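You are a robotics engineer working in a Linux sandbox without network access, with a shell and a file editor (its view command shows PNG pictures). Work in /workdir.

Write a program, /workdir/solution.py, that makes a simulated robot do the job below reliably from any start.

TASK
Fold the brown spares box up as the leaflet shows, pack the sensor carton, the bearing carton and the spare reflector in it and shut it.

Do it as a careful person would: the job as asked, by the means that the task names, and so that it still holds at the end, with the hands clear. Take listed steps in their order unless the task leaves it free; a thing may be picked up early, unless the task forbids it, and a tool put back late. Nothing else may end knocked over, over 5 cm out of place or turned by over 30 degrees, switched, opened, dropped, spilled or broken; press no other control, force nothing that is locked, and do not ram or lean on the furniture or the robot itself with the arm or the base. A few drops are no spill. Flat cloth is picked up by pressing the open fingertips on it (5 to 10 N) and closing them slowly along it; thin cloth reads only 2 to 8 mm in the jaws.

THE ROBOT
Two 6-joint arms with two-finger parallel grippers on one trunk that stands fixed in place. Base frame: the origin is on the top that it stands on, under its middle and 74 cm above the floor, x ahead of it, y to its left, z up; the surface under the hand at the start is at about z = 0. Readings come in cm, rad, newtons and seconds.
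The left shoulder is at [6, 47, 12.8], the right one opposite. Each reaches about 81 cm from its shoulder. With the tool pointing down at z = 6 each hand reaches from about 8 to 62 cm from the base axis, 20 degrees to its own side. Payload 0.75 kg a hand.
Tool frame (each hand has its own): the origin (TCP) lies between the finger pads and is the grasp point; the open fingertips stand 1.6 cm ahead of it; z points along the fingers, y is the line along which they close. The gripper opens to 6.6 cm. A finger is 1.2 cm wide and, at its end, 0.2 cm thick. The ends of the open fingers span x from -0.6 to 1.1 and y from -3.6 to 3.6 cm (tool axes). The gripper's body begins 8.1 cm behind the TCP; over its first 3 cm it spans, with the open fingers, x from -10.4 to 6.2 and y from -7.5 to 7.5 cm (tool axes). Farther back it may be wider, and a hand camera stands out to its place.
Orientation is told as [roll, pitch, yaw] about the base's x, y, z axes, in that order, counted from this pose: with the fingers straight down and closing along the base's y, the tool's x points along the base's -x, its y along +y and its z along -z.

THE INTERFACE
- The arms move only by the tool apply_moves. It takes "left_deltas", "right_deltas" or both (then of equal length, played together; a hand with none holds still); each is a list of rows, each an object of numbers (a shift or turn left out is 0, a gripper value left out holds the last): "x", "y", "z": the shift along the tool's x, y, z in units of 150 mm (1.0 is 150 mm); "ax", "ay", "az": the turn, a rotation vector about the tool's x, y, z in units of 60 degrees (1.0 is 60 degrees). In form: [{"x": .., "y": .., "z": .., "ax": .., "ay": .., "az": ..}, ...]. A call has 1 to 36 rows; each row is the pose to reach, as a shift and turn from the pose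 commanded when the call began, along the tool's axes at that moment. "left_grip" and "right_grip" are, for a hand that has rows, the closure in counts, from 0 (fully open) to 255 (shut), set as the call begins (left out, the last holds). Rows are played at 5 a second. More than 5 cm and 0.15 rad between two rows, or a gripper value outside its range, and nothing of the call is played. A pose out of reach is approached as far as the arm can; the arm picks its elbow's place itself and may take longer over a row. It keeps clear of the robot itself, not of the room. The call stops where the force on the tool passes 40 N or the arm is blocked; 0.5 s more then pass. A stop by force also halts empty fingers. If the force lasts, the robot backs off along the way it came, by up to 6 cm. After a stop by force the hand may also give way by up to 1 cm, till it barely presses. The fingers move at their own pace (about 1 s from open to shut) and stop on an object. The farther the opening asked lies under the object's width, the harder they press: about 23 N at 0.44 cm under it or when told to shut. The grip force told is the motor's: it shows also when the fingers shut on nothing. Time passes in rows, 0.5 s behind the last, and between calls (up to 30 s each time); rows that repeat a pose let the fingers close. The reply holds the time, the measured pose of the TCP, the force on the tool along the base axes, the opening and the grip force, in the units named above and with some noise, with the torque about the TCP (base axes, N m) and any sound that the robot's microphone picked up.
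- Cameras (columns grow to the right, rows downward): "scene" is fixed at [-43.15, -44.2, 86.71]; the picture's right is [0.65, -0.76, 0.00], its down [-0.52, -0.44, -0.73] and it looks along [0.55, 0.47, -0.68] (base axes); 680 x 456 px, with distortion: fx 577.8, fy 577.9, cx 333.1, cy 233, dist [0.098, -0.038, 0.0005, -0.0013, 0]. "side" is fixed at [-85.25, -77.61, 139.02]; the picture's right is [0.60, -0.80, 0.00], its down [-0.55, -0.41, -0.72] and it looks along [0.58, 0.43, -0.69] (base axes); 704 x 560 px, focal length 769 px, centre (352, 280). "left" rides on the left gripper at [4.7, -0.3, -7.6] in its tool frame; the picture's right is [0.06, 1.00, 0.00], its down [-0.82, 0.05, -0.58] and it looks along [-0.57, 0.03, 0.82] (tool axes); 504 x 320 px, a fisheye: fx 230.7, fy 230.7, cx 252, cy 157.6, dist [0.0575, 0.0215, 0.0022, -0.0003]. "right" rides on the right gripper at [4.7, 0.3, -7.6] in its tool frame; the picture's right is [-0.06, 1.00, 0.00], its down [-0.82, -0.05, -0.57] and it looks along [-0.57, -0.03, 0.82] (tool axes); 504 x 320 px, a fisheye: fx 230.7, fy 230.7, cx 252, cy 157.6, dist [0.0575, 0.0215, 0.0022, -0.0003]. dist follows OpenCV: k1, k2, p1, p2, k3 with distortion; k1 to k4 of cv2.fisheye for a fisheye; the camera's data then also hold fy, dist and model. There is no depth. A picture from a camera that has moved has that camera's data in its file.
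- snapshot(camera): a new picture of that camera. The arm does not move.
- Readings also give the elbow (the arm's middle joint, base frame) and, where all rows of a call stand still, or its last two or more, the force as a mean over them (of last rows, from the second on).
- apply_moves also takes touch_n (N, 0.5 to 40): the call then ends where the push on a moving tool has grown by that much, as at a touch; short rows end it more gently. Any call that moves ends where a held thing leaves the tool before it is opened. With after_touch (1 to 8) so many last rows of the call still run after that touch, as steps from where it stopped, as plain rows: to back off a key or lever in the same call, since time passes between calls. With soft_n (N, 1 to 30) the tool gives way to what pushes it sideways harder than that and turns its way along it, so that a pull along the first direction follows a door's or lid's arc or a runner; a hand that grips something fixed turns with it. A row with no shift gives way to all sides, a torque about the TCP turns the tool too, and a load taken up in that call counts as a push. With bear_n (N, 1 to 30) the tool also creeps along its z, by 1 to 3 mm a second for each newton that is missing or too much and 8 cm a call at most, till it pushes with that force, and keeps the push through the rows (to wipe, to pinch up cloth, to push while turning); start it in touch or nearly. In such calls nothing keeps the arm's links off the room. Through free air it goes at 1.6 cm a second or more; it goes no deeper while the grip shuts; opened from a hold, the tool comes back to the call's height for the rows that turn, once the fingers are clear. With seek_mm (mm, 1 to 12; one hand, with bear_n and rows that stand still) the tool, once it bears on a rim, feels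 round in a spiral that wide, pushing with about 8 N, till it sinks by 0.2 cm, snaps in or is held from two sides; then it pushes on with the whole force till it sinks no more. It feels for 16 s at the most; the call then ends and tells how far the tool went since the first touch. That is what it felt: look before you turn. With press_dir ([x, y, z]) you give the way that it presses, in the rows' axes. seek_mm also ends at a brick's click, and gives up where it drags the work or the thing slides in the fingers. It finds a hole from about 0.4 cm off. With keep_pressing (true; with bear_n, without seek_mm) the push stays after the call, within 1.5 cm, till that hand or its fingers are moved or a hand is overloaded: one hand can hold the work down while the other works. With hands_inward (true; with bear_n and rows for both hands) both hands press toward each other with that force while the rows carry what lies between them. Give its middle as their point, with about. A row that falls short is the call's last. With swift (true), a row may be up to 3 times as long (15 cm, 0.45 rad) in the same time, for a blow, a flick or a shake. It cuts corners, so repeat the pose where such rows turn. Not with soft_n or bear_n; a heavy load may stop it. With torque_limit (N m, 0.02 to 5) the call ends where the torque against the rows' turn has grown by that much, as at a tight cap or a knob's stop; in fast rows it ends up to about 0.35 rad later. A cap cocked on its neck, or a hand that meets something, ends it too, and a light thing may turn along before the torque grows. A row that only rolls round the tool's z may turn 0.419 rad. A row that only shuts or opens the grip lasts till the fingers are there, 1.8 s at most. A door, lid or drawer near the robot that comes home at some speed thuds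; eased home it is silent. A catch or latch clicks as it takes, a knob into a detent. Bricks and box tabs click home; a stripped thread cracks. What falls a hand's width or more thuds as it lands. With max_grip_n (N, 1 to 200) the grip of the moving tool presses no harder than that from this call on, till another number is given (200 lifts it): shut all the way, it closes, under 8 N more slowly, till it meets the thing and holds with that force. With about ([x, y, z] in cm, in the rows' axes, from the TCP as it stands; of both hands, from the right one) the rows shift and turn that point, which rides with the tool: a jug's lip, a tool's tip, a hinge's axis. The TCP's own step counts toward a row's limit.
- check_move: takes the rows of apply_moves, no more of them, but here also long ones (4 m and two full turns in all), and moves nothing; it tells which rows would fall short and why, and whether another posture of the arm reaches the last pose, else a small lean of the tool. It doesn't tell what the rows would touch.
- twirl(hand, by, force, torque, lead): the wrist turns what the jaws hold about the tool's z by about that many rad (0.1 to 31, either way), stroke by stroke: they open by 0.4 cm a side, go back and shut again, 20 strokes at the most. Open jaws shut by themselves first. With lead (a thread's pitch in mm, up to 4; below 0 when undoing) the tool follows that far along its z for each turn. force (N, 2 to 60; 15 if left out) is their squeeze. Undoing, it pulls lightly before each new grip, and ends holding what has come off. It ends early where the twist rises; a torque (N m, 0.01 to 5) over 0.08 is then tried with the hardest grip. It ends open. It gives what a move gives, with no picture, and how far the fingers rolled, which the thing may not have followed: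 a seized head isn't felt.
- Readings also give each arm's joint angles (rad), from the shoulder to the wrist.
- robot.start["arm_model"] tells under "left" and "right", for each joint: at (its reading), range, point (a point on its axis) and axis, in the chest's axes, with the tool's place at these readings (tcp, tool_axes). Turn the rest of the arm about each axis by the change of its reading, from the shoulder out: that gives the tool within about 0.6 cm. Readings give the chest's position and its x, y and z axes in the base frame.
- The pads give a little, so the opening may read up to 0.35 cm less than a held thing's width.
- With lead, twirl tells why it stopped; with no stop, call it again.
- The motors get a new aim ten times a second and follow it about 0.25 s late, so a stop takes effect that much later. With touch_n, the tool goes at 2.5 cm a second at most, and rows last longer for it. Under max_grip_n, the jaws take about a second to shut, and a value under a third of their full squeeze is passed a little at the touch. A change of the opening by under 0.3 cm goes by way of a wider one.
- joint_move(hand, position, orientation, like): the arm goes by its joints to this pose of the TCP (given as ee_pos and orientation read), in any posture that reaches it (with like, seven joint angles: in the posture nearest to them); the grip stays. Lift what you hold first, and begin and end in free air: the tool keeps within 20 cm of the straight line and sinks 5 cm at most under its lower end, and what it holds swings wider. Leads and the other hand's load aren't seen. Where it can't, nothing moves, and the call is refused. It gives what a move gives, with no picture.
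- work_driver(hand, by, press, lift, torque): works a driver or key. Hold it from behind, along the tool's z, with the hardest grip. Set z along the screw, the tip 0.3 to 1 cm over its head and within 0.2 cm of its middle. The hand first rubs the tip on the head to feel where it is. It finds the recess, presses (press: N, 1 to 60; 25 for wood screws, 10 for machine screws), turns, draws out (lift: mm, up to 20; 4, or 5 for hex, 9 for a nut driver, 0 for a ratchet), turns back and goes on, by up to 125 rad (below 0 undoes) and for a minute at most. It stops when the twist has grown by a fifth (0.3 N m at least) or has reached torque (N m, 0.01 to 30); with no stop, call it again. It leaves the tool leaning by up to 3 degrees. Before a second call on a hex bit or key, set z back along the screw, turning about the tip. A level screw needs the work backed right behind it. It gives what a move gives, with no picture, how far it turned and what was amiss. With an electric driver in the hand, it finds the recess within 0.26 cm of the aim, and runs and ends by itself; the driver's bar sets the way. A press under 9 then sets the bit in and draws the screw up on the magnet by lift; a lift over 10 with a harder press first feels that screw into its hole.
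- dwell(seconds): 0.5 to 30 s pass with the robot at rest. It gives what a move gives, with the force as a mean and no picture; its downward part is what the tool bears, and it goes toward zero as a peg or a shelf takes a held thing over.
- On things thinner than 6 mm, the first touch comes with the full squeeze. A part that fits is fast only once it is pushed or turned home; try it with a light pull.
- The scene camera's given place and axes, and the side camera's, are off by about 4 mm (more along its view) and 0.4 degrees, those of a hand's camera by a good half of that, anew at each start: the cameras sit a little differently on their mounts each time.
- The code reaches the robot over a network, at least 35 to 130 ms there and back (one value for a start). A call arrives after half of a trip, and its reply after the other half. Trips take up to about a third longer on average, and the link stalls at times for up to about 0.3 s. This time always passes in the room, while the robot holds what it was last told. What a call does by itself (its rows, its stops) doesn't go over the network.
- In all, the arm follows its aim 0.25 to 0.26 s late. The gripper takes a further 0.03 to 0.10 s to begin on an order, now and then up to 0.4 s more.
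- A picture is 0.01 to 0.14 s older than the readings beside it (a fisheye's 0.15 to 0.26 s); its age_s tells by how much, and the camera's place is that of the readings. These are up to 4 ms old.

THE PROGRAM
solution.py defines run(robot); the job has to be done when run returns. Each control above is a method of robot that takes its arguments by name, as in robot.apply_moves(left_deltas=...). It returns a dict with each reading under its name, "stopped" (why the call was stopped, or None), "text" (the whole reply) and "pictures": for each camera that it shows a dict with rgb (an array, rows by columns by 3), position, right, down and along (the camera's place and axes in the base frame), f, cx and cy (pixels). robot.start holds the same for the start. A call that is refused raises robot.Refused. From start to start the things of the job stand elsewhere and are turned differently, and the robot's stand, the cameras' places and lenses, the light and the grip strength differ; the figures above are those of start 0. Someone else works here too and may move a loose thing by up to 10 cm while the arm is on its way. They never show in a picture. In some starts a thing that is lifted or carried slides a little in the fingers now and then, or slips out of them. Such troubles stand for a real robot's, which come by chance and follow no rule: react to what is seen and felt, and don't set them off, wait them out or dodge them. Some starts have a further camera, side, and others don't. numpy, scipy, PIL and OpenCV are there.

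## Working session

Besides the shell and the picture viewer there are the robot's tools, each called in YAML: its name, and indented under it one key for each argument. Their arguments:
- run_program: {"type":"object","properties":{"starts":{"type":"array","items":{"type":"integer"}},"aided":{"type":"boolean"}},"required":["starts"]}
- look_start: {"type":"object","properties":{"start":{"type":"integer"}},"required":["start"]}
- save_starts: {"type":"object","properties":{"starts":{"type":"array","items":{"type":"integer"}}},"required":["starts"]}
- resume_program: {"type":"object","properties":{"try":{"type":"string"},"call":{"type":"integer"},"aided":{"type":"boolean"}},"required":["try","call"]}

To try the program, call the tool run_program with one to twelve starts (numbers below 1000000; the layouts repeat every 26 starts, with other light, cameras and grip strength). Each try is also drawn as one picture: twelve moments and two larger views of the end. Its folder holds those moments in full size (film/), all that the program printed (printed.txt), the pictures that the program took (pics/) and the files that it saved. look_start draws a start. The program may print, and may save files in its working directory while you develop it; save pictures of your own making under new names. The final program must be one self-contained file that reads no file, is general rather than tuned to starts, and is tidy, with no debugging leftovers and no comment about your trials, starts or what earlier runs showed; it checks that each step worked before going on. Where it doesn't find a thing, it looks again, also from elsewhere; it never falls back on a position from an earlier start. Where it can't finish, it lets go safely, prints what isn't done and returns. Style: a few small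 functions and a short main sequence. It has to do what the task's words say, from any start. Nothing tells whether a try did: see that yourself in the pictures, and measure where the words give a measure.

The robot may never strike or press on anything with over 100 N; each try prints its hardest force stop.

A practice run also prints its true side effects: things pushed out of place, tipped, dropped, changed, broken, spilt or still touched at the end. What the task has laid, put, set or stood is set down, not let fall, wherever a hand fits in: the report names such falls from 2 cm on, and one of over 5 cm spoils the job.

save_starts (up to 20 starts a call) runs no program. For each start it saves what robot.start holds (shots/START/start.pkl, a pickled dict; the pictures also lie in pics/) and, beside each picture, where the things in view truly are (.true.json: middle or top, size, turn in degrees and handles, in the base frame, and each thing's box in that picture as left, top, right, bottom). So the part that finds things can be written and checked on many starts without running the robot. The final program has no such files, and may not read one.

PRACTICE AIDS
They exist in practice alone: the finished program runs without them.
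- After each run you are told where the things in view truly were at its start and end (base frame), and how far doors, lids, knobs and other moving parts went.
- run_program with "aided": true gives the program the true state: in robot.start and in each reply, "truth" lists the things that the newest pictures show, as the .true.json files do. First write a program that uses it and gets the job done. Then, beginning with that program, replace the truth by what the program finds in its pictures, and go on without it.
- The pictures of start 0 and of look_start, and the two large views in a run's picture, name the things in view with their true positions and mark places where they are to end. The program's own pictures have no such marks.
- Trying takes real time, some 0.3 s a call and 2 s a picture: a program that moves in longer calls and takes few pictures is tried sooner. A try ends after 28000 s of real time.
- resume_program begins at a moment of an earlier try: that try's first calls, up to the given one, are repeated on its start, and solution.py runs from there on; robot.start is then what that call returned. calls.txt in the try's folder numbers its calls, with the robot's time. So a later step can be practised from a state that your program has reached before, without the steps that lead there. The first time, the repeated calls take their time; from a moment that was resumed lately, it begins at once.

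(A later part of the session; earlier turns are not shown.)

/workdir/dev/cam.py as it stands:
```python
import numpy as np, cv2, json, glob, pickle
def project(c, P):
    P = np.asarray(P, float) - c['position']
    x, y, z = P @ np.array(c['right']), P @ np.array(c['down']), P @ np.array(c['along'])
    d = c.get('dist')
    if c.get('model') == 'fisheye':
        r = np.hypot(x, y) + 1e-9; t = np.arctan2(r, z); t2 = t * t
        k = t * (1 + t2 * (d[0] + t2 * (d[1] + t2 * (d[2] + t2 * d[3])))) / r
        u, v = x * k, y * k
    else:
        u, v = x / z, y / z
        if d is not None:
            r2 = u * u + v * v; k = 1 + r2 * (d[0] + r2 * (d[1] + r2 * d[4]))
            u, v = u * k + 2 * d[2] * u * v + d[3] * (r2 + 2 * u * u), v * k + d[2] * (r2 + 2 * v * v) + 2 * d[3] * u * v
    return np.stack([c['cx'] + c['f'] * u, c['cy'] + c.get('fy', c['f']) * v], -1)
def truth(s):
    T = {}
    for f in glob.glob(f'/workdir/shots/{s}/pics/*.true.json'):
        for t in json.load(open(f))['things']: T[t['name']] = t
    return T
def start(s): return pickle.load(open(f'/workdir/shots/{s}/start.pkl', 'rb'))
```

```bash
cd /workdir && cat src/c_eye.py
```

```text
# ---------------------------------------------------------------------------------------------- the box's shape
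# The box's frame lies in the middle of its floor, with the front wall toward +y and the lid toward -y.

CARD = 0.3


def blank():
    """Per panel: its parent, the flat way outward over its crease, how far out that lies, and its outline."""
    def whole(*half):
        return list(half) + [(-x, y) for x, y in half[::-1]]

    panels = {'floor': (None, Y, -8.15, whole((8.65, 8.15), (8.65, -8.15))),
              'front': ('floor', Y, 8.15, whole((8.65, 12.95), (8.65, 8.15))),
              'top': ('front', Y, 12.95, whole((8.4, 13.65), (8.4, 12.95))),
              'inner': ('top', Y, 13.65, whole((8.15, 18.35), (8.4, 13.65))),
              'back': (None, -Y, 8.15, whole((8.65, -8.15), (8.65, -12.95))),
              'lid': ('back', -Y, 12.95, whole((8.25, -12.95), (8.25, -28.25))),
              'flap': ('lid', -Y, 28.25, whole((7.7, -28.25), (6.5, -32.25)))}
    for s in (1, -1):
        for name, parent, way, crease, outline in (
                ('side', 'floor', s * X, 8.65, [(8.65, 7.8), (13.45, 7.8), (13.45, -7.8), (8.65, -7.8)]),
                ('front ear', ('side', s), Y, 7.8, [(8.95, 7.8), (8.95, 13.8), (12.2, 13.8), (13.3, 11.8), (13.3, 7.8)]),
                ('back ear', ('side', s), -Y, 7.8, [(8.95, -7.8), (13.3, -7.8), (13.3, -11.3), (12.2, -13.2), (8.95, -13.2)]),
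                ('tab', 'inner', Y, 18.35, [(3.1, 18.35), (3.3, 18.6), (6.3, 18.6), (6.5, 18.35)]),
                ('wing', 'lid', s * X, 8.25, [(8.25, -13.45), (9.3, -13.85), (10.3, -14.9), (11.3, -16.4),
                                              (12.17, -18), (12.17, -26.1), (8.25, -27.65)])):
            panels[name, s] = parent, way, crease, [(s * x, y) for x, y in outline[::s]]
    return panels


def walls(outline):
    """The half spaces (normal, distance) that bound a flat panel."""
    corners = np.pad(outline, ((0, 0), (0, 1)))
    normals = np.cross(Z, np.roll(corners, -1, 0) - corners)
    normals /= np.linalg.norm(normals, axis=1)[:, None]
    return np.r_[normals, [Z, -Z]], np.r_[(normals * corners).sum(1), CARD, 0]


def rims():
    """Points along the upper and lower rim of all panels: panel, place, normal of the cut, normal of the face."""
    points = []
    for i, (_, _, _, outline) in enumerate(PANELS.values()):
        for a, b, normal in zip(np.array(outline), np.roll(outline, -1, 0), WALLS[i][0]):
            n = int(np.linalg.norm(b - a) / 0.6)
            points += [(i, np.r_[a + (b - a) * (k + 0.5) / n, z], normal, face)
                       for k in range(n) for z, face in ((CARD, Z), (0, -Z))]
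    return [np.array(column) for column in zip(*points)]


PANELS = blank()
WALLS = [walls(panel[3]) for panel in PANELS.values()]
RIM_PANEL, RIM_POINT, RIM_CUT, RIM_FACE = rims()
FOLD = {name: 3 + i for i, name in enumerate(PANELS)}


def frames(state):
    """Rotations and shifts that take each flat panel to its place; state is x, y, yaw and the fold angles."""
    placed = {None: (rz(state[2]), np.r_[state[:2], 0])}
    for name, (parent, way, crease, _) in PANELS.items():
        R, t = placed[parent]
        fold, hinge = turned(np.radians(state[FOLD[name]]) * np.array([way[1], -way[0], 0])), crease * way + CARD / 2 * Z
        placed[name] = R @ fold, t + R @ (hinge - fold @ hinge)
    return [np.array(column) for column in zip(*(placed[name] for name in PANELS))]


def covered(state, eye, rays):
    """Which of these rays from the eye meet the box."""
    hit = np.zeros(len(rays), bool)
    for R, t, (normals, distances) in zip(*frames(state), WALLS):
        normals = normals @ R.T
        rate = normals @ rays.T + 1e-9
        reach = (distances - normals @ (eye - t))[:, None] / rate
        hit |= np.where(rate < 0, reach, 0).max(0) < np.where(rate > 0, reach, np.inf).min(0)
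    return hit


def silhouette(state, eye):
    """The rim points that the eye sees against the background, their places, and the ways along and outward."""
    R, t = (part[RIM_PANEL] for part in frames(state))
    point, cut, face = (np.einsum('nij,nj->ni', R, v) for v in (RIM_POINT, RIM_CUT, RIM_FACE))
    ray, along = point + t - eye, np.cross(cut, face)
    out = np.cross(along, ray)
    out *= (np.sign((out * (cut + face)).sum(1)) / np.linalg.norm(out, axis=1))[:, None]
    i = np.flatnonzero((ray * cut).sum(1) * (ray * face).sum(1) < 0)
    for gap in (0.05, 0.5):
        i = i[~covered(state, eye, ray[i] + gap * out[i])]
    return i, (point + t)[i], along[i], out[i]


# ---------------------------------------------------------------------------------------------- seeing

def project(picture, camera, points):
    """Pixels of base-frame points, for a camera (place, axes) with the picture's lens."""
    x, y, z = np.moveaxis((points - camera[0]) @ camera[1], -1, 0)
    k = picture.get('dist', np.zeros(5))
    if picture.get('model') == 'fisheye':
        r = np.hypot(x, y) + 1e-9
        a = np.arctan2(r, z)
        u, v = np.array([x, y]) * a * np.polyval([k[3], k[2], k[1], k[0], 1], a * a) / r
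    else:
        x, y = np.clip([x / z, y / z], -1, 1)
        r = x * x + y * y
        u, v = np.array([x, y]) * np.polyval([k[4], k[1], k[0], 1], r)
        u, v = u + 2 * k[2] * x * y + k[3] * (r + 2 * x * x), v + 2 * k[3] * x * y + k[2] * (r + 2 * y * y)
    return np.stack([picture['cx'] + picture['f'] * u, picture['cy'] + picture.get('fy', picture['f']) * v], -1)


def sample(image, pixels):
    return cv2.remap(image, pixels.astype(np.float32), None, cv2.INTER_LINEAR)


def card_and_bench(picture):
    """Per pixel the redness, and +1 for card, -1 for the green bench, 0 for anything else."""
    r, g, b = cv2.split(cv2.GaussianBlur(picture['rgb'].astype(np.float32), (0, 0), 0.8))
    light = r + g + b + 30
    red, warm = (r - g) / light, (r - b) / light
    greenish = (red < -0.02) & (g > b)
    bench_red, bench_warm = (np.median(red[greenish]), np.median(warm[greenish])) if greenish.mean() > 0.02 else (-0.06, 0)
    card = (red > bench_red + 0.04) & ((warm > bench_warm + 0.06 + 0.04 * (light < 450)) | (r > 248)) & (light > 170)
    return red, card.astype(np.float32) - ((red < bench_red + 0.03) & (light > 140))


def find_edges(picture, camera, state, reach):
    """For the silhouette's points: rim index, pixel of the card's edge within reach, its normal; and how many
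    points the picture contradicts."""
    red, kind = picture['kinds']
    i, points, along, out = silhouette(state, camera[0])
    pixel = project(picture, camera, points)
    normal = (project(picture, camera, points + 0.05 * along) - pixel)[:, ::-1] * [1, -1]
    outward = np.sign(((project(picture, camera, points + 0.05 * out) - pixel) * normal).sum(1))
    normal *= (outward / np.linalg.norm(normal, axis=1))[:, None]
    steps = np.arange(-reach - 4, reach + 4.1, 0.5)
    red, kind = (sample(image, pixel[:, None] + steps[:, None] * normal[:, None]) for image in (red, kind))
    score = (red[:, 5:-11] - red[:, 11:-5]) * (kind[:, 1:-15] > 0.5) * (kind[:, 15:-1] < -0.5)
    best = (score / (1 + (steps[8:-8] / reach) ** 2)).argmax(1)
    ramp = np.take_along_axis(red, best[:, None] + np.arange(1, 16), 1)
    ramp = (ramp - ramp[:, -1:]) / (ramp[:, :1] - ramp[:, -1:] + 1e-9)
    edge = pixel + (steps[best] + 0.25 + ramp.clip(0, 1).sum(1) / 2)[:, None] * normal
    found, middle = score.max(1) > 0.02, len(steps) // 2
    return i[found], edge[found], normal[found], ((kind[:, middle - 8] < -0.5) | (kind[:, middle + 8] > 0.5)).sum()


SHAPE = 3 + len(PANELS)
MOUNT = {name: slice(SHAPE + 6 * i, SHAPE + 6 * i + 6) for i, name in enumerate(('left', 'right', 'scene'))}
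OFFSET = {name: slice(SHAPE + 18 + 6 * i, SHAPE + 24 + 6 * i) for i, name in enumerate(('left', 'right'))}
SLACK = slice(SHAPE + 30, SHAPE + 36)


class Belief:
    """A Kalman filter over the box's place and folds, the cameras' mounts and the arms' joint offsets."""

    def __init__(self):
        spread = np.r_[np.zeros(SHAPE), np.repeat([0.07, 0.004, 0.07, 0.004, 0.5, 0.008], 3), np.full(12, 0.035), np.zeros(6)]
        self.state, self.spread = np.zeros(len(spread)), np.diag(spread ** 2)

    def doubt(self, index, spread):
        """Forgets all about these values but their mean."""
        index = np.arange(len(self.state))[index]
        self.spread[index, :] = self.spread[:, index] = 0
        self.spread[index, index] = np.square(spread)

    def camera(self, picture, state=None):
        """Where the picture's camera truly was: place and axes."""
        state, name = self.state if state is None else state, picture['name']
        place, axes, R = picture['position'], np.c_[picture['right'], picture['down'], picture['along']], np.eye(3)
        if name in SHOULDER:
            told_p, told_R = picture['told']
            p, R = forward(name, picture['joints'] + state[OFFSET[name]] + state[SLACK])
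            place, axes = p + R @ told_R.T @ (place - told_p), R @ told_R.T @ axes
        return place + R @ state[MOUNT[name]][:3], axes @ turned(state[MOUNT[name]][3:])

    def seat_camera(self, picture):
        """Finds how a hand's camera sits on its mount from the corners of the open fingertips."""
        camera = self.camera(picture, np.zeros_like(self.state))
        p, R = forward(picture['name'], picture['joints'])
        x, y = np.mgrid[-0.7:0.71:0.02, -0.7:0.71:0.02]
        wedge = 1 - ((y > 0) & (x < -0.24 * y)).astype(np.float32)
        x, y = np.mgrid[-1.4:1.41:0.02, -1.4:1.41:0.02]
        rows, shifts = [], []
        for s in (1, -1):
            corner = np.array([0.9, 3.32 * s, 1.6])
            patch = p + (corner + np.stack([x, s * y, 0 * x], -1)) @ R.T
            match = cv2.matchTemplate(sample(picture['rgb'].mean(2, np.float32), project(picture, camera, patch)),
                                      wedge, cv2.TM_CCOEFF_NORMED)
            if match.max() < 0.9:
                return False
            ray = corner - R.T @ (camera[0] - p)
            rows += [[-1, 0, ray[0] / ray[2]], [0, -1, ray[1] / ray[2]]]
            shifts += list((np.array(np.unravel_index(match.argmax(), match.shape)) * 0.02 - 0.7) * [1, s])
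        self.state[MOUNT[picture['name']]][:3] = np.linalg.lstsq(rows, shifts, rcond=None)[0]
        return True

    def search(self, pictures, yaws):
        """Puts the box, folded as believed, where it explains these pictures best."""
        x, y = np.mgrid[-25:60, -75:45]
        bench, best = np.stack([x, y, 0 * x], -1), -np.inf
        views = [(c[0], sample(p['kinds'][1], project(p, c, bench))) for p in pictures for c in [self.camera(p)]]
        trial = self.state.copy()
        trial[:2] = np.round(trial[:2])
        for trial[2] in yaws:
            score = sum(cv2.filter2D(kind - 0.2 * (kind > 0), -1, covered(trial, eye, bench.reshape(-1, 3) - eye).reshape(x.shape).astype(np.float32),
                                     anchor=(int(trial[1]) + 75, int(trial[0]) + 25), borderType=cv2.BORDER_CONSTANT)
                        for eye, kind in views)
            score[(x < 0) | (x > 35)] = -np.inf
            if score.max() > best:
                best, self.state[:3] = score.max(), (x.flat[score.argmax()], y.flat[score.argmax()], trial[2])

    def scan(self, pictures, fold, angles):
        """Sets a fold to that of the angles at which its edges show best; the believed one wins a tie."""
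        believed, scores = self.state[FOLD[fold]], []
        for self.state[FOLD[fold]] in angles:
            edges = [find_edges(picture, self.camera(picture), self.state, 3) for picture in pictures]
            scores.append(sum(len(found) - wrong for found, _, _, wrong in edges))
        self.state[FOLD[fold]] = angles[np.argmax(scores - np.abs(np.array(angles) - believed) / 20)]

    def fit(self, pictures, reaches=(16, 8, 4, 3)):
        """Takes the pictures' edges in. Gives how many agree, and their share of those that can be judged."""
        self.state[SLACK] = 0
        self.doubt(SLACK, [0.003, 0.003, 0.003, 0.005, 0.004, 0.006])
        free = np.flatnonzero(np.diag(self.spread) > 0)
        prior, known = self.state[free], np.linalg.inv(self.spread[np.ix_(free, free)])
        nudges = np.diag(np.sqrt(np.diag(self.spread)) / 1000)[free]

        def misses(state):
            R, t = frames(state)
            points = np.einsum('nij,nj->ni', R[RIM_PANEL], RIM_POINT) + t[RIM_PANEL]
            return np.concatenate([((project(picture, self.camera(picture, state), points[i]) - edge) * normal).sum(1)
                                   for picture, (i, edge, normal, _) in zip(pictures, edges)])

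        for reach in reaches:
            edges = [find_edges(picture, self.camera(picture), self.state, reach) for picture in pictures]
            miss, step = misses(self.state), np.zeros(len(free))
            slope = np.array([(misses(self.state + nudge) - miss) / nudge.sum() for nudge in nudges]).T
            for scale in np.geomspace(reach, max(reach / 6, 1.2), 8):
                weight = 0.3 / scale / (1 + ((miss + slope @ step) / scale) ** 2) ** 2
                total = known + slope.T * weight @ slope
                step = np.linalg.solve(total, known @ (prior - self.state[free]) - slope.T * weight @ miss)
            self.state[free] += step
        self.spread[np.ix_(free, free)] = np.linalg.inv(total)
        agree = (np.abs(miss + slope @ step) < 2).sum()
        return agree, agree / max(agree + sum(edge[3] for edge in edges), 1)

    def track(self, pictures, unsure):
        """Follows the box in new pictures, and searches for it if it has gone. Tells whether it was found."""
        state, spread = self.state, self.spread
        for lost in (False, True):
            self.state = state.copy()
            if lost:
                self.search(pictures, state[2] + np.arange(-60, 61, 5))
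            for scanned in (False, True):
                self.spread = spread.copy()
                self.state[SHAPE:] = state[SHAPE:]
                self.doubt(slice(0, SHAPE), np.r_[1.5, 1.5, 6, np.where(self.state[3:SHAPE] > 3, 4, 0)])
                self.doubt([FOLD[fold] for fold in unsure], 4 if scanned else 20)
                agree, share = self.fit(pictures, (6, 4, 3) if scanned else (16, 8, 4))
                for fold in () if scanned else unsure:
                    self.state[FOLD[fold]] = state[FOLD[fold]]
                    self.scan(pictures, fold, unsure[fold])
            if agree > 30 and share > 0.75:
                return True
        self.state, self.spread = state, spread
        return False
```

```bash
cd /workdir && cat src/e_fold.py
```

```text
# ---------------------------------------------------------------------------------------------- getting ready
# Work places (x, y, yaw) at which both arms reach the part of the box that is being worked on.

FLAT_PLACE, EAR_PLACE, FRONT_PLACE = (16.5, -17.5, 0), (20.2, -16.8, 0), (18, -13, 0)
TURN_PLACE, TIP_PLACE = (14.5, -18.5, -12), (10.5, -18.5, -65)
BACK_PLACE, PACK_PLACE = (18, 0, 0), (19.5, -6.7, 0)
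SIDES, WINGS = [('side', 1), ('side', -1)], [('wing', 1), ('wing', -1)]
EARS = [('front ear', 1), ('back ear', 1), ('back ear', -1), ('front ear', -1)]
ANY_ANGLE, PRESS, UPRIGHT = np.arange(0, 101, 4), 12, 88


def find_blank(job):
    """Finds the flat blank with the scene camera, or else with the help of the right hand's camera."""
    belief, pictures = job.belief, [job.picture()]
    belief.state[:3] = FLAT_PLACE
    for y in (-28, -12, None):
        state, spread = belief.state.copy(), belief.spread.copy()
        belief.search(pictures, np.arange(-180, 180, 5))
        belief.doubt(slice(0, 3), [1.5, 1.5, 5])
        agree, share = belief.fit(pictures)
        if agree > 50 and share > 0.75:
            return
        belief.state, belief.spread = state, spread
        if y:
            pictures = [job.view(job.right, pose([18, y, 24], rz(90)), 20), job.picture()]
    raise Failed('the blank was not found')


def calibrate(job, views):
    """Learns the joint offsets and camera mounts from pictures of the blank, which must lie still meanwhile."""
    find_blank(job)
    belief = job.belief
    state, spread = belief.state.copy(), belief.spread.copy()
    shares = []
    for hand in job.right, job.left:
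        pictures = [job.view(hand, goal) for goal in views[hand.side]]
        hand.park()
        if not belief.state[MOUNT[hand.side]].any():
            any(belief.seat_camera(picture) for picture in pictures)
        shares += [belief.fit([picture], (40, 28, 16, 8, 4, 3))[1] for picture in pictures]
    scene = job.picture()
    found, _, _, wrong = find_edges(scene, belief.camera(scene), belief.state, 2)
    if min(shares) > 0.65 and wrong < 0.2 * len(found):
        return True
    belief.state, belief.spread = state, spread


def is_at(job, place, within=(1.2, 1.2, 4)):
    return (np.abs(job.place() - place) < within).all()


def slide_blank(job):
    """Slides the flat blank to its work place under a fingertip of each hand."""
    job.left.park()
    job.look(job.right, np.array([2, -2, 15]), rz(90))
    if is_at(job, FLAT_PLACE):
        return True
    start, end = job.place(), np.array(FLAT_PLACE)
    front = min(([-6, 16], [0, 16], [6, 16], [11, 11]), key=lambda p: np.linalg.norm(job.at([*p, 0])[0] - [20, 5, 0]))
    back = max(([0, -7], [6, -7]), key=lambda p: -abs(job.at([*p, 0])[0][0] - 19))
    spots = {job.left: np.r_[front, CARD], job.right: np.r_[back, CARD]}
    lean = {job.right: rx(5), job.left: next((rx(-a) for a in (5, 12, 20) if all(
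        job.left.reaches(pose(job.at(spots[job.left] + 8 * Z, place=p)[0], rx(-a)), 0.15) for p in (start, end))), rx(-28))}

    def on(hand, share, height=0, force=0):
        here, ahead = (job.at(spots[hand], place=start + s * (end - start))[0] for s in (share, share + 0.01))
        pull = (ahead - here) / (np.linalg.norm(ahead - here) + 1e-3) * (share > 0)
        return pose(here + height * Z, lean[hand], push=force * (0.4 * pull - Z))

    job.right.go(on(job.right, 0, 8), gap=0)
    job.left.go(on(job.left, 0, 8), gap=0)
    job.move({hand: [on(hand, 0, 1)] for hand in spots})
    job.move({hand: [on(hand, 0, 0, 1), on(hand, 0, 0, 5)] for hand in spots}, step=0.4)
    job.move({hand: [on(hand, share, 0, 5) for share in np.linspace(0.1, 1, 10)] for hand in spots}, step=0.7)
    job.move({hand: [on(hand, 1, 0), on(hand, 1, 8)] for hand in spots})
    job.belief.state[:3] = end


# ---------------------------------------------------------------------------------------------- folding

def look_at_floor(job, unsure=()):
    job.look(job.right, np.array([0, -3, 15]), rz(90), dict.fromkeys(unsure, ANY_ANGLE))


def hold_down(job, hand, spot, R, force):
    """Presses the shut fingertips on a spot of the box."""
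    hand.over(job.at(spot + Z, R), spot[2] + 9, gap=0)
    hand.go(job.at(spot, R, push=-2 * Z), job.at(spot, R, push=-force * Z), step=0.4)


class Pinch:
    """The right hand astride a side's crease: its inner finger holds the floor down, the outer one folds."""

    def __init__(self, job, s):
        self.job, self.hand, self.s, self.foot, self.level = job, job.right, s, np.array([7.65 * s, 0, CARD]), 0

    def pose(self, roll, gap, down=0.0, inward=0.0, shift=0):
        R = ry(self.s * (self.level - roll)) @ rz(90)
        return self.job.at(self.foot + shift, R, self.s * gap / 2, -down * Z - inward * self.s * X)

    def finger(self, which):
        """Where the inner (1) or the outer (-1) fingertip is."""
        return self.job.in_box(self.hand.tip(which * self.s))

    def bear(self):
        """Presses the inner finger on the card, and corrects the card's height if the force is far off."""
        hand = self.hand
        hand.go(self.pose(0, OPEN, PRESS), step=0.3, turn=0.02)
        self.foot[2] += 0.6 * (hand.load - np.clip(hand.load, PRESS, PRESS + 8)) * hand.softness()

    def seat(self):
        """Feels for the bench with the outer finger, then presses the inner one on the card beside it."""
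        hand, beyond = self.hand, OPEN * self.s * X - CARD * Z
        hand.go(*(self.pose(-7, -OPEN, shift=beyond + height * Z) for height in (7, 1)), gap=OPEN, squeeze=9)
        hand.settle()
        hand.go(self.pose(-7, -OPEN, 3, shift=beyond), step=0.4)
        bench = self.finger(-1)[2]
        self.foot[2] = bench + CARD
        hand.go(self.pose(0, OPEN, shift=0.3 * Z), self.pose(0, OPEN), self.pose(0, OPEN, PRESS), step=0.3)
        self.foot = self.finger(1)
        for gain in 1, 0.7:
            self.level += gain * np.degrees((self.finger(-1)[2] - bench) / OPEN)
            self.bear()

    def stroke(self, rest, give, squeeze, roll):
        """Nips the side, which stands at the angle rest, and rolls it up. Tells whether it stayed in the jaws."""
        hand, clamp = self.hand, rest > 33
        gap = 0.8 if clamp else 4.8 * cos(rest) + 0.6
        least = max(gap - give, 0)
        hand.go(*(self.pose(0, g, PRESS) for g in np.linspace(OPEN, gap, int((OPEN - gap) / 1.2) + 3)),
                *[self.pose(0, gap, PRESS, 3)] * 3, gap=least, squeeze=squeeze)
        gap = hand.gap
        if gap < least + 0.1:
            return False
        hand.go(*(self.pose(a, gap, PRESS, 3) for a in np.r_[0, np.linspace(0, roll, 8)]), turn=0.06)
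        self.job.wait(8 if clamp else 3)
        gap = hand.gap
        if gap < least + 0.1:
            return False
        if clamp:
            hand.go(*(self.pose(a, gap, 6) for a in np.linspace(roll, 0, 6)))
            return True
        hand.go(*(self.pose(roll, g, 6) for g in np.linspace(gap, OPEN, int((OPEN - gap) / 1.2) + 2)), gap=OPEN, squeeze=squeeze)
        hand.go(*(self.pose(a, OPEN, 6) for a in np.linspace(roll, 0, 4)[1:]))
        self.bear()
        return True

    def leave(self):
        tip, R, _ = self.hand.goal()
        self.hand.go((tip + 0.7 * Z, R, np.zeros(6)))
        self.hand.go(*[self.hand.goal()] * 4, self.pose(0, OPEN, shift=7 * Z - self.s * X), gap=OPEN)


def fold_side(job, side):
    """Folds up a side in ever larger strokes, since it springs back after each."""
    look_at_floor(job, [side])
    if job.angle(side) > 73:
        return True
    if side[1] < 0:
        carry(job, EAR_PLACE)
    pinch = Pinch(job, side[1])
    pinch.seat()
    for needed_below, *stroke in (14, 0, 1, 9, 13), (18, 5, 2, 9, 44), (34, 23, 2.5, 14, 44), (90, 39, 1, 20, 54):
        if job.angle(side) < needed_below and not pinch.stroke(*stroke):
            break
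    else:
        job.expect({side: 78})
    pinch.leave()


def carry(job, *places):
    """Slides the box through these places by its far side."""
    if not is_at(job, places[-1]):
        grip, R = np.array([8.9, 0, 2.8]), ry(6) @ rz(90)
        job.right.over(job.at(grip, R), 9, gap=3.5)
        job.right.grip(0)
        job.right.go(*(job.at(grip, R, place=place) for leg in zip((job.place(), *places), places)
                       for place in np.linspace(*leg, 5)[1:]), step=1, turn=0.05)
        job.belief.state[:3] = places[-1]
        job.right.grip(3.5)
        look_at_floor(job)
    return is_at(job, places[-1])


def fold_ear(job, fold):
    """Clamps an ear and twists it inward, while the left hand holds the blank down."""
    look_at_floor(job)
    hand, sx, sy = job.right, fold[1], PANELS[fold][1][1]
    most, rest = 151, 88
    spot = np.array([7 if fold == EARS[-1] else -6.5, 16.5, 0.4])
    if np.linalg.norm(job.in_box(job.left.tip()) - spot) > 3:
        hand.go(job.at([0, -8, 14], rz(60)))
        hold_down(job, job.left, spot, rx(-30), 10)

    def on(angle, height=0, down=1):
        tip = [sx * (8.65 - 3.5 * sin(angle)), sy * (7.8 + 3.5 * cos(angle)), 2.6 + height]
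        return job.at(tip, rz(sx * sy * (angle - 90)), push=-down * Z)

    if sx * sy > 0:
        hand.go(job.at([0, -2, 11], rz(0)))
    hand.go(on(job.angle(fold), 5, 0), on(job.angle(fold), 0, 0), gap=4)
    hand.grip(0)
    if hand.gap < 0.1:
        raise Failed('the ear was missed')
    hand.go(*(on(angle) for angle in np.linspace(job.angle(fold), most, 16)))
    job.wait(8)
    held = hand.gap > 0.1
    job.expect({fold: rest if held else rest / 2})
    hand.go(*(on(angle) for angle in np.linspace(most, rest, 5)))
    hand.go(*[on(rest, 0, 0)] * 3, on(rest, 6, 0), gap=3)
    return held


def tipped(job, grip, crease, angle, down=0.0, place=None, R=np.eye(3)):
    """The pose of a hand that holds the box at grip, when the box is tipped about a crease of its floor."""
    hinge = np.array([0, crease, CARD / 2])
    return job.at(hinge + rx(angle) @ (grip - hinge), rx(angle) @ R, push=-down * min(1, 0.3 + abs(angle) / 15) * Z, place=place)


def crease_front(job):
    """Breaks the front wall's crease by taking an ear, squaring its side and tipping the box forward."""
    job.left.park()
    look_at_floor(job, ['front'])
    if job.angle('front') > 18:
        return True
    carry(job, TURN_PLACE, TIP_PLACE)
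    hand, grip, R = job.right, np.array([-4.7, 7.8, 2]), ry(2)
    hand.over(job.at(grip + [-0.5, 0, 0.8], ry(-10)), 9, gap=3)
    hand.grip(0)
    hand.go(*(tipped(job, grip, 8.15, angle, 7, R=R) for angle in np.linspace(0, -52, 11)))
    job.wait(8)
    hand.go(*(tipped(job, grip, 8.15, angle, 3, R=R) for angle in np.linspace(-46, 0, 9)))
    hand.go(*[job.at(grip, R)] * 3, job.at(grip + 7.5 * Z), gap=3)
    job.expect({'front': 26})


def spoke(angle):
    """The direction that rises by this angle from the box's +y."""
    return np.array([0, cos(angle), sin(angle)])


def hold_side(job, s):
    """Clamps a side so that it stands upright, and presses the box to the bench."""
    hand, grip, R = job.right, np.array([8.65 * s, -2.5, 1.8]), ry(-10 * s) @ rx(26) @ rz(90)
    hand.go(job.at(grip + [0, -3, 7], R), job.at(grip + [s, -2, 4], R), job.at(grip + 0.3 * s * X, R), gap=5)
    hand.go(*[job.at(grip, R)] * 6, gap=0)
    hand.go(job.at(grip, R, push=-10 * Z))


def leave_side(job):
    tip, R, _ = job.right.goal()
    job.right.go(*[(tip, R, np.zeros(6))] * 3, gap=4)
    job.right.back_off(8)


def roll_front(job):
    """Raises the front wall, rolls its top and the inner wall over the ears and squeezes them together."""
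    hand, job.clicks = job.left, 0
    foot, top, rim = np.array([[0, 8.15, 0.15], [0, 8.1, 4.95], [0, 7.45, 4.95]])

    def finger(tip, lean, gap, push=(0, 0, 0)):
        return job.at(tip, rx(-lean), -gap / 2, push)

    def under_edge(angle):
        return foot + 10.2 * spoke(angle) - 1.8 * Z

    job.right.over(job.at([0, -12, 12], rx(26) @ rz(90)), 12)
    job.look(hand, np.array([0, 20, 16]), rx(-10) @ rz(-90), {'front': ANY_ANGLE})
    rest = max(job.angle('front') - 3, 21)
    hand.go(job.at([0, 24, 14], rx(-28)), gap=0)
    hold_side(job, 1)
    hand.go(*(finger(under_edge(rest) + shift, 28, 0) for shift in ([0, 2.5, 5], [0, 1.2, 1], [0, 0.5, 0])))
    hand.go(*(finger(under_edge(a), 28, 0, 2 * spoke(a + 90) - 2 * cos(a) * spoke(a)) for a in np.linspace(rest, 52, 5)), step=0.8)
    hand.go(*(finger(under_edge(54), 28, gap, 2 * spoke(150)) for gap in (0, 1.2, 2.4, 3.6, 4.6, 5.2, 5.2)), gap=5.2)
    hand.go(*(finger(foot + 8.4 * spoke(a), 28, 5.2, 2 * spoke(a + 100)) for a in np.linspace(54, 88, 5)), step=0.8)
    hand.go(*(finger(top + 4 * spoke(a), 28, 5.2, 5 * spoke(a + 90) - Y) for a in range(100, 173, 6)), step=0.2)
    leave_side(job)
    hold_side(job, -1)
    job.wait(2)
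    leave_side(job)
    job.right.go(job.at([0, -15, 15], rx(10) @ rz(90)))
    hand.go(finger(top + 4 * spoke(172), 4, 5.2, -5 * Z - Y))
    for angles in (175, 190), (200, 210), (220, 230), (240, 250):
        gaps = [1.1 - 3.3 * cos(a) + 0.6 * (a < 195) for a in angles]
        hand.go(*(finger(rim + 3.3 * spoke(a), 4, gap, -5 * Z) for a, gap in zip(angles, gaps)), step=0.4, gap=gaps[-1])
    hand.go(*(finger([0, 8.3 - gap, 0.9], 2, gap, -3 * Z) for gap in (1.6, 1.2, 1.1, 1.1)), gap=0)
    for _ in range(30):
        job.wait(10)
        if hand.gap < 0.92:
            break
    job.wait(8)
    rolled = 0.6 < hand.gap < 0.92
    hand.go(*[job.at([0, 7.9, 1.3], rx(-2))] * 4, job.at([0, 7.9, 9], rx(-2)), gap=OPEN)
    if rolled:
        job.expect({'front': 90, 'top': 80, 'inner': 100, **dict.fromkeys(SIDES + EARS, 89)})
    return rolled


def latch_front(job):
    """Presses on the wall top till both tabs are heard to click into their slots."""
    hand, R = job.left, rx(-10) @ rz(-90)
    job.look(hand, np.array([0, 12, 16]), R)
    hand.go(job.at([0, 7.6, 7], R), gap=0)
    for force in 3, 8, 14:
        if job.clicks < 2:
            hand.go(*[job.at([0, 7.6, 5.1], R, push=-force * Z)] * 5, step=0.4)
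    hand.go(job.at([0, 8, 10], R))
    return job.clicks >= 2


def fold_back(job):
    """Folds the back wall by taking the box by its front wall and standing it on its back."""
    hand, grip = job.right, np.array([0, 7.8, 2.2])
    job.left.park()
    look_at_lid(job)
    if job.angle('back') > 24:
        return True
    hand.go(job.at(grip + 14 * Z), job.at(grip), gap=4)
    hand.grip(0, rows=5)
    if not 0.5 < hand.gap < 1.4:
        raise Failed('the front wall was missed')
    hand.go(*(tipped(job, grip, -8.15, angle) for angle in (8, 16, 24)), tipped(job, grip, -8.15, 24, 0, BACK_PLACE), step=1)
    job.belief.state[:3] = BACK_PLACE
    hand.go(*(tipped(job, grip, -8.15, angle, 4) for angle in np.linspace(24, 96, 10)))
    job.wait(8)
    hand.go(*(tipped(job, grip, -8.15, angle) for angle in np.linspace(84, 20, 7)))
    job.belief.state[:3] = PACK_PLACE
    job.expect({'back': 36})
    hand.go(tipped(job, grip, -8.15, 10), tipped(job, grip, -8.15, 0), step=1)
    hand.go(*[job.at(grip)] * 3, job.at(grip + 18 * Z), gap=4)


def look_at_lid(job, unsure=()):
    job.look(job.right, np.array([0, -10, 22]), rz(90), dict.fromkeys(('back', *unsure), ANY_ANGLE))


def steady_box(job):
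    """Holds the box by the left fingertips on its floor."""
    spot = np.array([0, 0.3, CARD])
    if np.linalg.norm(job.in_box(job.left.tip()) - spot) > 2:
        job.left.over(job.at(spot + 9 * Z, rx(-30)), 9, gap=0)
        hold_down(job, job.left, spot, rx(-30), 10)


def along_lid(distance, slope, x=0.0):
    """A point of the back wall and lid, which rise in line from the floor's back crease."""
    return np.array([x, -8.15, CARD / 2]) + distance * spoke(180 - slope)


def behind_lid(job, edge, slope, depth, R, finger, room=0):
    """The pose with a finger behind a point (distance, x) of the lid's far edge, and that deep under it."""
    return job.at(along_lid(edge[0], slope, edge[1]) - [0, CARD / 2 + room, depth], R, finger)


def raise_lid(job, edge, depth, R, finger, lean=0):
    """Lifts the lid upright by its far edge with the rear one of the open fingers."""
    steady_box(job)
    slope = job.angle('back')
    job.right.over(behind_lid(job, edge, slope, 3, ry(lean) @ R, finger, 1.5), 22, gap=2 * abs(finger))
    job.right.go(*(behind_lid(job, edge, slope, depth, ry(lean) @ R, finger)
                   for slope, depth, lean in np.linspace((slope, 3, lean), (UPRIGHT, depth, 0), 8)), step=1)


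def clamp_lid(job, rear):
    """Shuts the jaws on the lid, while the rear finger stays where it is."""
    hand = job.right
    tip, R, wrench = hand.goal()
    hand.go(*((tip + rear * way * R @ Y, R, wrench) for way in (0, 0.5, 1.1, 1.7, 2.1, 2.1, 2.1)), gap=0)
    if hand.gap < 0.1:
        raise Failed('the lid was missed')


def fold_wing(job, wing):
    """Clamps a wing of the upright lid and twists it inward; the hand leans away as it nears the lid."""
    look_at_lid(job)
    hand, s, most, rest = job.right, wing[1], 138, 78

    def on(angle, height=0):
        R = rz(90 + s * (angle - 90))
        return job.at(along_lid(16.9 + height, UPRIGHT, 8.25 * s) + 2.9 * R @ X, R @ ry(min(0.3 * angle, 12)))

    raise_lid(job, (18.3, 11.15 * s), 1.4, rz(90 - 90 * s), -2.25 * s, -10)
    clamp_lid(job, -s)
    hand.go(*(on(angle) for angle in np.linspace(10, most, 14)))
    job.wait(8)
    job.expect({wing: rest})
    hand.go(*(on(angle) for angle in np.linspace(most, rest, 6)))
    hand.go(*[on(rest)] * 5, on(rest, 7), gap=3)
    look_at_lid(job, [wing])
    return job.angle(wing) > 50


def crimp_wing(job, wing):
    """Squeezes a wing toward the upright lid, so far that it springs back to a right angle."""
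    look_at_lid(job)
    hand, s = job.right, wing[1]

    def astride(yaw, gap, force):
        R = rx(yaw / 4) @ rz(-s * yaw)
        return job.at(along_lid(16.6, 86, 4.8 * s) - CARD / 2 * Y + 0.6 * s * R @ X, R, -gap / 2, force * (0.4 * Y - s * X))

    edge, R = (24.1, 5.8 * s), rx(11) @ rz(-45 * s)
    raise_lid(job, edge, 7.5, R, -OPEN / 2)
    for yaw, gap, force in (45, 5.1, 1), (36, 4.1, 1.5), (25, 3, 1.5), (16, 1.95, 1):
        hand.go(astride(yaw, gap + 0.5, force))
        hand.grip(gap, rows=2)
    job.wait(8)
    job.expect({wing: 88})
    hand.go(astride(45, OPEN, 0), gap=OPEN)
    hand.go(*(behind_lid(job, edge, *stage, R, -OPEN / 2, 1) for stage in np.linspace((UPRIGHT, 7.5), (30, 2), 7)), step=1.5)
    look_at_lid(job, [wing])
    return job.angle(wing) > 83


def fold_flap(job):
    """Clamps the flap of the upright lid and bends it by laying the lid back."""
    look_at_lid(job)
    hand = job.right

    def on(slope, angle, height=0):
        R = rx(90 - slope - angle)
        return job.at(along_lid(20.1, slope) + (1.2 + height) * R @ Z, R)

    raise_lid(job, (24.1, 0), 2.8, rz(0), -2.25)
    clamp_lid(job, -1)
    hand.go(*(on(*angles) for angles in np.linspace((UPRIGHT, 0), (10, 135), 16)), step=1.5)
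    job.wait(8)
    job.expect({'flap': 76})
    hand.go(on(20, 100), on(30, 76))
    hand.go(*[on(30, 76)] * 4, on(30, 76, 8), gap=4)
    look_at_lid(job, ['flap'])
    return job.angle('flap') > 55
```

```bash
cd /workdir && cat src/f_pack.py; ./L 075_start20
```

```text
# ---------------------------------------------------------------------------------------------- packing
# A spare's width and its place in the box; then, of its coloured part, the colour channel, the faintest tint,
# the half sides and the heights as it lies on the tray.

Spare = namedtuple('Spare', 'width slot channel faintest half heights')
SPARES = {'sensor carton': Spare(4.0, (-3.1, -3.0), 2, 0.02, (3.5, 2.0), (0.4, 2.6)),
          'bearing carton': Spare(4.6, (4.1, -0.3), 1, 0.04, (2.3, 2.3), (0.4, 2.4)),
          'spare reflector': Spare(4.0, (-3.1, 2.4), 0, 0.2, (2.8, 1.8), (2.0, 2.2))}
COMPASS = np.stack([cos(np.arange(0, 360, 5)), sin(np.arange(0, 360, 5))])
SURVEY = [pose([x, y, 20], rz(yaw)) for x, y, yaw in ((16, -2, 0), (16, 16, 0), (30, 24, 0), (12, 27, -90), (24, 42, 0))]
GRIP_HEIGHT, CARRY_HEIGHT = 1.1, 7.2


def patches(picture, camera, spare, height):
    """The outlines of all patches of the spare's colour and about its size, as seen at this height."""
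    x, y = np.mgrid[-10:55:0.125, -35:55:0.125]
    rgb = sample(cv2.GaussianBlur(picture['rgb'].astype(np.float32), (0, 0), 0.7),
                 project(picture, camera, np.stack([x, y, height + 0 * x], -1)))
    tint = (3 * rgb[..., spare.channel] - rgb.sum(2)) / 2 / (rgb.sum(2) + 30)
    for level in np.geomspace(spare.faintest, 0.45, 24):
        for outline in cv2.findContours((tint > level).astype(np.uint8), cv2.RETR_LIST, cv2.CHAIN_APPROX_SIMPLE)[0]:
            j, i, across, down = cv2.boundingRect(outline)
            patch = tint[i:i + down, j:j + across]
            if 25 < min(patch.shape) <= max(patch.shape) < 90 and cv2.contourArea(outline, True) < 0 \
                    and (patch > 1.2 * level + 0.02).mean() > 0.08:
                yield outline[:, 0, ::-1] * 0.125 + [x.min(), y.min()]


def spot_spare(job, picture, spare, lifts=(0, 1, 2)):
    """Where a patch has the spare's outline: x, y, its lift above the tray's floor and yaw. Or None."""
    camera, yaws, fits = job.belief.camera(picture), np.arange(0, 180, 2), []
    eye, corners = camera[0], np.array(list(product(*((-half, half) for half in spare.half), spare.heights)))
    corners = np.array([corners @ rz(yaw).T for yaw in yaws])
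    height = spare.heights[1] + lifts[0]
    for points, lift in product(patches(picture, camera, spare, height), lifts):
        depth = height - eye[2]
        middle = eye[:2] + ((points.min(0) + points.max(0)) / 2 - eye[:2]) * (1 + (lift - lifts[0]) / depth)
        rays = corners + np.r_[middle, lift] - eye
        excess = (points @ COMPASS).max(0) - ((eye[:2] + rays[..., :2] * depth / rays[..., 2:]) @ COMPASS).max(1)
        shift = excess @ np.linalg.pinv(COMPASS)
        misfit = np.sqrt(((excess - shift @ COMPASS) ** 2).mean(1)) + 0.05 * (lift - lifts[0])
        fits.append((misfit.min(), *(middle + shift[misfit.argmin()]), lift, yaws[misfit.argmin()]))
    return np.array(min(fits)[1:]) if fits and min(fits)[0] < 0.4 else None


def lean_for_reach(tip):
    """The left hand leans toward its shoulder where that is far, and away from it where it is near."""
    out = (tip - SHOULDER['left']) * [1, 1, 0]
    distance = np.linalg.norm(out)
    return turned(np.radians(np.interp(distance, (14, 20, 48, 54), (-16, 0, 0, 5))) * np.cross(out / distance, Z))


def at_spare(job, spare, place, height, back=0):
    """A pose of the left hand across the spare, with the camera bracket off the pole, shoulder and leaflet."""
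    def turned_to(yaw):
        tip = place[:3] + rz(yaw) @ [-back, 0, height]
        return pose(tip, lean_for_reach(tip) @ rz(yaw))

    def drawbacks(yaw):
        x, y = bracket = place[:2] + 12 * np.array([cos(yaw), sin(yaw)])
        cramped = max(9 - np.hypot(x, y), 15 - np.linalg.norm(bracket - SHOULDER['left'][:2]), min(x - 38, 18 - y), 0)
        return not job.left.reaches(turned_to(yaw), 0.08), cramped, abs(yaw)

    yaws = (place[3] + np.arange(0, 360, 90 if spare.half[0] == spare.half[1] else 180)) % 360 - 180
    return job.left.near(*turned_to(min(yaws, key=drawbacks))[:2])


def find_spare(job, spare):
    """Seeks the spare with the scene camera, then from several poses, and follows it till the hand is close above."""
    for view in None, *SURVEY:
        place, height = spot_spare(job, job.view(job.left, view, 20) if view else job.picture(), spare), 10
        for _ in range(6):
            if place is None:
                break
            before, close = place, height < 10
            picture = job.view(job.left, at_spare(job, spare, place, height, height / 5 - 0.8), 0 if close else 12)
            place = spot_spare(job, picture, spare)
            still = place is not None and np.linalg.norm(place[:2] - before[:2]) < 1.5
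            if still and close:
                return place
            place, height = before if close else place, 4 if still else 10
    raise Failed('a spare was not found')


def draw_clear(job, spare, place):
    """Draws a spare away from what leaves no room for a finger beside it, by the shut fingertips on its top."""
    hand, (x, y, _) = job.left, job.in_box(place[:3])
    along = rz(place[3]) @ X
    way = 3 * along * np.sign(along @ ([22, 16, 0] - place[:3]))
    if max(abs(x), abs(y)) < 13.5:
        way = (job.at([*spare.slot, 0] if max(abs(x), abs(y)) < 8 else [1.2 * x, 1.2 * y, 0])[0] - place[:3]) * [1, 1, 0]
    hand.go(at_spare(job, spare, place, 5))
    hand.grip(0, rows=6)
    hand.go(at_spare(job, spare, place, 3.4))
    hand.feel_down(at_spare(job, spare, place, 1), 0.2)
    tip, R, _ = hand.goal()
    hand.go((tip + way, R, np.r_[way, 0, 0, 0]), step=0.3)
    hand.back_off(5)


def lies_in_box(job, spare, place):
    """Whether the spare lies clear of the walls and of the room that the wings and the flap need."""
    corners = [job.in_box(place[:3] + rz(place[3]) @ [*corner, 0]) for corner in product(*((-half, half) for half in spare.half))]
    return all(abs(x) < 7.8 and -7.8 < y < 6 for x, y, _ in corners)


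def watch_box(job):
    job.look(job.right, np.array([0, -25, 23]), rz(90))


def set_down(job, spare):
    """Lowers the held spare to its place till the floor bears it, allowing for how it sits in the jaws."""
    hand, (x, y) = job.left, spare.slot
    held = spot_spare(job, job.picture(hand), spare, [hand.tip()[2] - GRIP_HEIGHT])
    if held is not None:
        x += (job.in_box(hand.tip()) - job.in_box(held[:3]))[0]
    lean = lean_for_reach(job.at([x, y, 0])[0])
    hand.go(job.at([x, y, CARRY_HEIGHT], lean), job.at([x, y, GRIP_HEIGHT + 0.7], lean), step=1)
    hand.feel_down(job.at([x, y, GRIP_HEIGHT - 0.6], lean), 0.25)


def pack(job, spare):
    """Takes a spare across its width, sets it down in its place in the box and checks how it lies."""
    hand = job.left

    def check_grip():
        if abs(hand.gap - spare.width) > 0.8:
            raise Failed('the spare is not in the jaws')

    watch_box(job)
    place = find_spare(job, spare)
    hand.go(at_spare(job, spare, place, 3.2), gap=min(spare.width + 2, OPEN))
    if not hand.feel_down(at_spare(job, spare, place, GRIP_HEIGHT), 0.4) \
            and hand.tip()[2] > place[2] + spare.heights[1] - 0.6:
        return draw_clear(job, spare, place)
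    hand.grip(0, 18, rows=6)
    check_grip()
    above = job.at([*spare.slot, CARRY_HEIGHT])[0]
    hand.go(at_spare(job, spare, place, CARRY_HEIGHT - place[2]), pose(above, lean_for_reach(above) @ rz(job.place()[2])), step=1.5)
    watch_box(job)
    check_grip()
    set_down(job, spare)
    check_grip()
    hand.grip(spare.width + 0.9)
    hand.back_off(8, step=1.5)
    place = spot_spare(job, job.view(hand, at_spare(job, spare, np.r_[above[:2], 0, job.place()[2]], 10, 1.2)), spare)
    return place is not None and lies_in_box(job, spare, place)


def shut_lid(job):
    """Swings the lid over with the right hand while the left one steadies the box and then tucks the flap in."""
    left, right, lean = job.left, job.right, rx(28) @ rz(90)
    hinge, reach = along_lid(4.8, 90), 7.5

    def behind(slope, room=0):
        return job.at(along_lid(20.8, slope) - [0, room, 2.5], rx(slope / 3.2) @ rz(90))

    def on_lid(angle, force=1.5):
        return job.at(hinge + reach * spoke(90 - angle) + 0.3 * spoke(180 - angle), lean, push=force * spoke(-min(1.5 * angle, 90)))

    def on_flap(angle, y=6.6, force=1.5):
        return job.at([0, y, hinge[2] + 15.3 * cos(angle) - 2], rx(-30), push=-force * Y)

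    hold_down(job, left, np.array([0, 7.7, 5.05]), rx(-30), 5)
    look_at_lid(job)
    right.over(behind(job.angle('back'), 1.5), 22, gap=0)
    right.go(*(behind(slope) for slope in np.linspace(job.angle('back'), UPRIGHT, 7)),
             job.at(hinge + reach * Z - 0.7 * Y, lean), step=1)
    for angle in 15, 30, 40, 45, 50, 55, 62, 68:
        right.go(on_lid(angle), step=0.4)
        if right.load > 10:
            raise Failed('a wing has met a side')
        if angle == 55:
            left.go(job.at([0, 11, 8], rx(-30)), step=1)
    job.expect({'back': 89, 'lid': 67})
    job.look(left, np.array([0, 20, 12]), rx(-20) @ rz(-90))
    reach = (job.in_box(right.tip()) - hinge) @ spoke(90 - 68)
    left.go(on_flap(68, 16, 0), on_flap(68, 10.5, 0), gap=0)
    left.go(on_flap(68), step=0.4)
    for angle in 72, 76, 79:
        job.move({left: [on_flap(angle)], right: [on_lid(angle, 3)]}, step=0.2)
    left.go(job.at([0, 10, 8], rx(-30)), step=0.4)
    for angle in 84, 87, 90:
        right.go(on_lid(angle, 3), step=0.2)
    job.wait(8)
    right.back_off(2, step=0.4)
    job.expect({'back': 89, 'lid': 92, 'flap': 88})
    right.back_off(10)
    job.wait(20)
    job.look(left, np.array([0, 20, 12]), rx(-20) @ rz(-90), {'lid': ANY_ANGLE})
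    return job.angle('back') + job.angle('lid') > 174


== 075_start20
# 0 0 clear_hands [] 00:56:33
# 1 3 calibrate [{'right': [(array([ 00:56:38
C scene 169 0.98 [0.03 0.57 0.69] [0. 0. 0. 0. 0. 0.] [0. 0. 0. 0. 0. 0.]
C right 98 1.0 [-0.44  0.28  0.4 ] [ 14.  16.  -8. -38.  18. -33.] [ 0.  0. -0. -1.  0. -1.]
C right 93 0.99 [-0.45  0.08  0.38] [ 16.  11.  -5. -43.  23. -29.] [-1. -1. -0. -2.  1.  1.]
C left 0 0.0 [-0.45  0.08  0.38] [0. 0. 0. 0. 0. 0.] [0. 0. 0. 0. 0. 0.]
C left 88 0.76 [-0.34  0.1   0.28] [  5.   2.   5.  -1.   6. -37.] [ 0.  0.  0. -0.  0. -1.]
C scene 166 0.98 [-0.05  0.49  0.66] [0. 0. 0. 0. 0. 0.] [0. 0. 0. 0. 0. 0.]
C right 99 1.0 [-0.43  0.24  0.4 ] [ 15.  16. -10. -34.  20. -33.] [ 0.  0. -0. -1.  0. -1.]
C right 93 0.99 [-0.45  0.02  0.38] [ 14.  11.  -6. -39.  26. -31.] [-1. -1. -0. -3.  1.  1.]
C left 0 0.0 [-0.45  0.02  0.38] [0. 0. 0. 0. 0. 0.] [0. 0. 0. 0. 0. 0.]
C left 94 0.77 [-0.34  0.03  0.28] [  3.   2.   5.  -5.   3. -39.] [ 0.  0.  0. -0.  0. -1.]
C scene 169 0.99 [-0.08  0.44  0.64] [0. 0. 0. 0. 0. 0.] [0. 0. 0. 0. 0. 0.]
C right 99 1.0 [-0.39  0.25  0.42] [ 14.  14.  -9. -37.  19. -34.] [ 0.  0. -0. -1.  0. -1.]
C right 93 0.99 [-0.4   0.08  0.4 ] [ 13.  10.  -6. -41.  24. -32.] [-1. -1. -1. -3.  1.  1.]
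C left 0 0.0 [-0.4   0.08  0.4 ] [0. 0. 0. 0. 0. 0.] [0. 0. 0. 0. 0. 0.]
C left 90 0.78 [-0.29  0.07  0.3 ] [  2.  -1.   5.  -2.   6. -40.] [ 0. -0.  0. -0.  0. -1.]
## CUT
```

```bash
cd /workdir && cat dev/v.py dev/show.py S L; ls runs/075_start20 runs/075_start20/pics | head -40; df -h /workdir | tail -1
```

```text
import sys, time, pickle, glob, json
for _f in ('a_arm','c_eye'): exec(open(f'/workdir/src/{_f}.py').read())
sys.path.insert(0,'/workdir/dev')
from cam import truth, start
np.set_printoptions(precision=2, suppress=True, linewidth=200)
def prep(c,name,told=None,way=0):
    c=dict(c,name=name); c['kinds']=card_and_bench(c)
    if told: c['told']=told; c['joints']=inverse(name,*told)-PLAY*way
    return c
def draw(b,c,k=1):
    im=c['rgb'][...,::-1].copy(); kind=c['kinds'][1]; im[kind==0]//=2; im=cv2.resize(im,None,fx=k,fy=k); cam=b.camera(c)
    i,P,_,_=silhouette(b.state,cam[0]); j=find_edges(c,cam,b.state,3)[0]
    for n,u in zip(i,project(c,cam,P)): cv2.circle(im,tuple(int(v) for v in np.round((u+.5)*k-.5)),1,(255,0,0) if n in j else (0,0,255),-1)
    return im
def sheet(ims,cols,out='/workdir/pics/m.png'):
    h,w=max(i.shape[0] for i in ims),max(i.shape[1] for i in ims); W=np.zeros((h*-(-len(ims)//cols),w*cols,3),np.uint8)
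    for n,i in enumerate(ims): W[n//cols*h:n//cols*h+i.shape[0],n%cols*w:n%cols*w+i.shape[1]]=i
    cv2.imwrite(out,W)
"""show RUN COLS CALL.. : pictures of the program with the belief (as of the next picture) drawn in"""
exec(open('/workdir/dev/v.py').read())
f=open(glob.glob(f'/workdir/runs/{sys.argv[1]}')[0]+'/looks.pkl','rb'); P=[]
try:
    while True:
        d=pickle.load(f)
        if d[0]=='pic': P.append(d)
except EOFError: pass
ims=[]
for a in sys.argv[3:]:
    raw=a.endswith('r'); a=a.rstrip('r'); n,m=(int(x) for x in (a.split(':')*2)[:2])
    i=[k for k,d in enumerate(P) if d[1]['call']>=n][0]; c=dict(P[i][1]); c['rgb']=cv2.imdecode(c['rgb'],1); c['kinds']=card_and_bench(c)
    b=Belief(); b.state=[d for d in P if d[1]['call']>=m][0][2]; im=c['rgb'][...,::-1].copy() if raw else draw(b,c); im=cv2.resize(im,(504,int(504*im.shape[0]/im.shape[1])),interpolation=cv2.INTER_AREA); cv2.putText(im,f"{c['call']} {c['name']}",(2,14),0,.5,(0,255,255)); ims.append(im)
sheet(ims,int(sys.argv[2]))
#!/usr/bin/env python3
"""S RUNNO : per start the step calls, the alarms and the last true angles"""
import sys,glob,re
for d in sorted(glob.glob(f'/workdir/runs/{sys.argv[1]}*'),key=lambda d:int(d.split('start')[1])):
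    L=open(d+'/log.txt').read().split('\n'); print('==',d.split('/')[-1],' '.join(':'.join(l.split()[1:3]) for l in L if l[:1]=='#'))
    seen=set()
    for l in L:
        if (l[:2]=='!!' and 'heard' not in l and 'left the tool' not in l and 'FAILED' not in l) or 'LOST' in l or ('FAILED' in l and not re.search('stopped in|fell short',l)): print('  ',re.sub(r'out of reach, approached as far as the arm can|\(the readings.*|the force on the tool passed its limit','',l)[:130])
        for m in re.findall(r'(?:lea|tra)\([^)]*\)',l):
            if m[:3] in seen: print('   moved',*l.split()[:2],m)
            seen.add(m[:3])
    T=dict(x for l in L if l[:2]=='  ' for x in re.findall(r' ([A-Z]+[+-]?)=(-?\d+)',l))
    if T: print('  ',' '.join(f'{k}={v}' for k,v in T.items()))
#!/bin/bash
# L RUNGLOB [regex] : summary lines of logs (default: everything but per-call lines)
for d in /workdir/runs/$1; do echo "== $(basename $d)"; grep -E "${2:-^[^ ]}" $d/log.txt | cut -c1-${W:-170} | tail -${N:-70}; done
runs/075_start20:
calls.txt
dat.pkl
film
film.png
log.txt
looks.pkl
pics
printed.txt
raw.pkl
solution.py

runs/075_start20/pics:
000_left.json
000_left.png
000_right.json
000_right.png
000_scene.json
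000_scene.png
000_side.json
000_side.png
005_scene.json
005_scene.png
009_right.json
009_right.png
013_right.json
013_right.png
019_left.json
019_left.png
023_left.json
023_left.png
027_scene.json
027_scene.png
028_scene.json
028_scene.png
032_right.json
032_right.png
035_right.json
035_right.png
042_left.json
/dev/vda        252G  4.1G   78G   5% /
```

```bash
cd /workdir && python3 dev/show.py 075_start20 2 19r 19 23r 23:27
```

```text
(no output)
```

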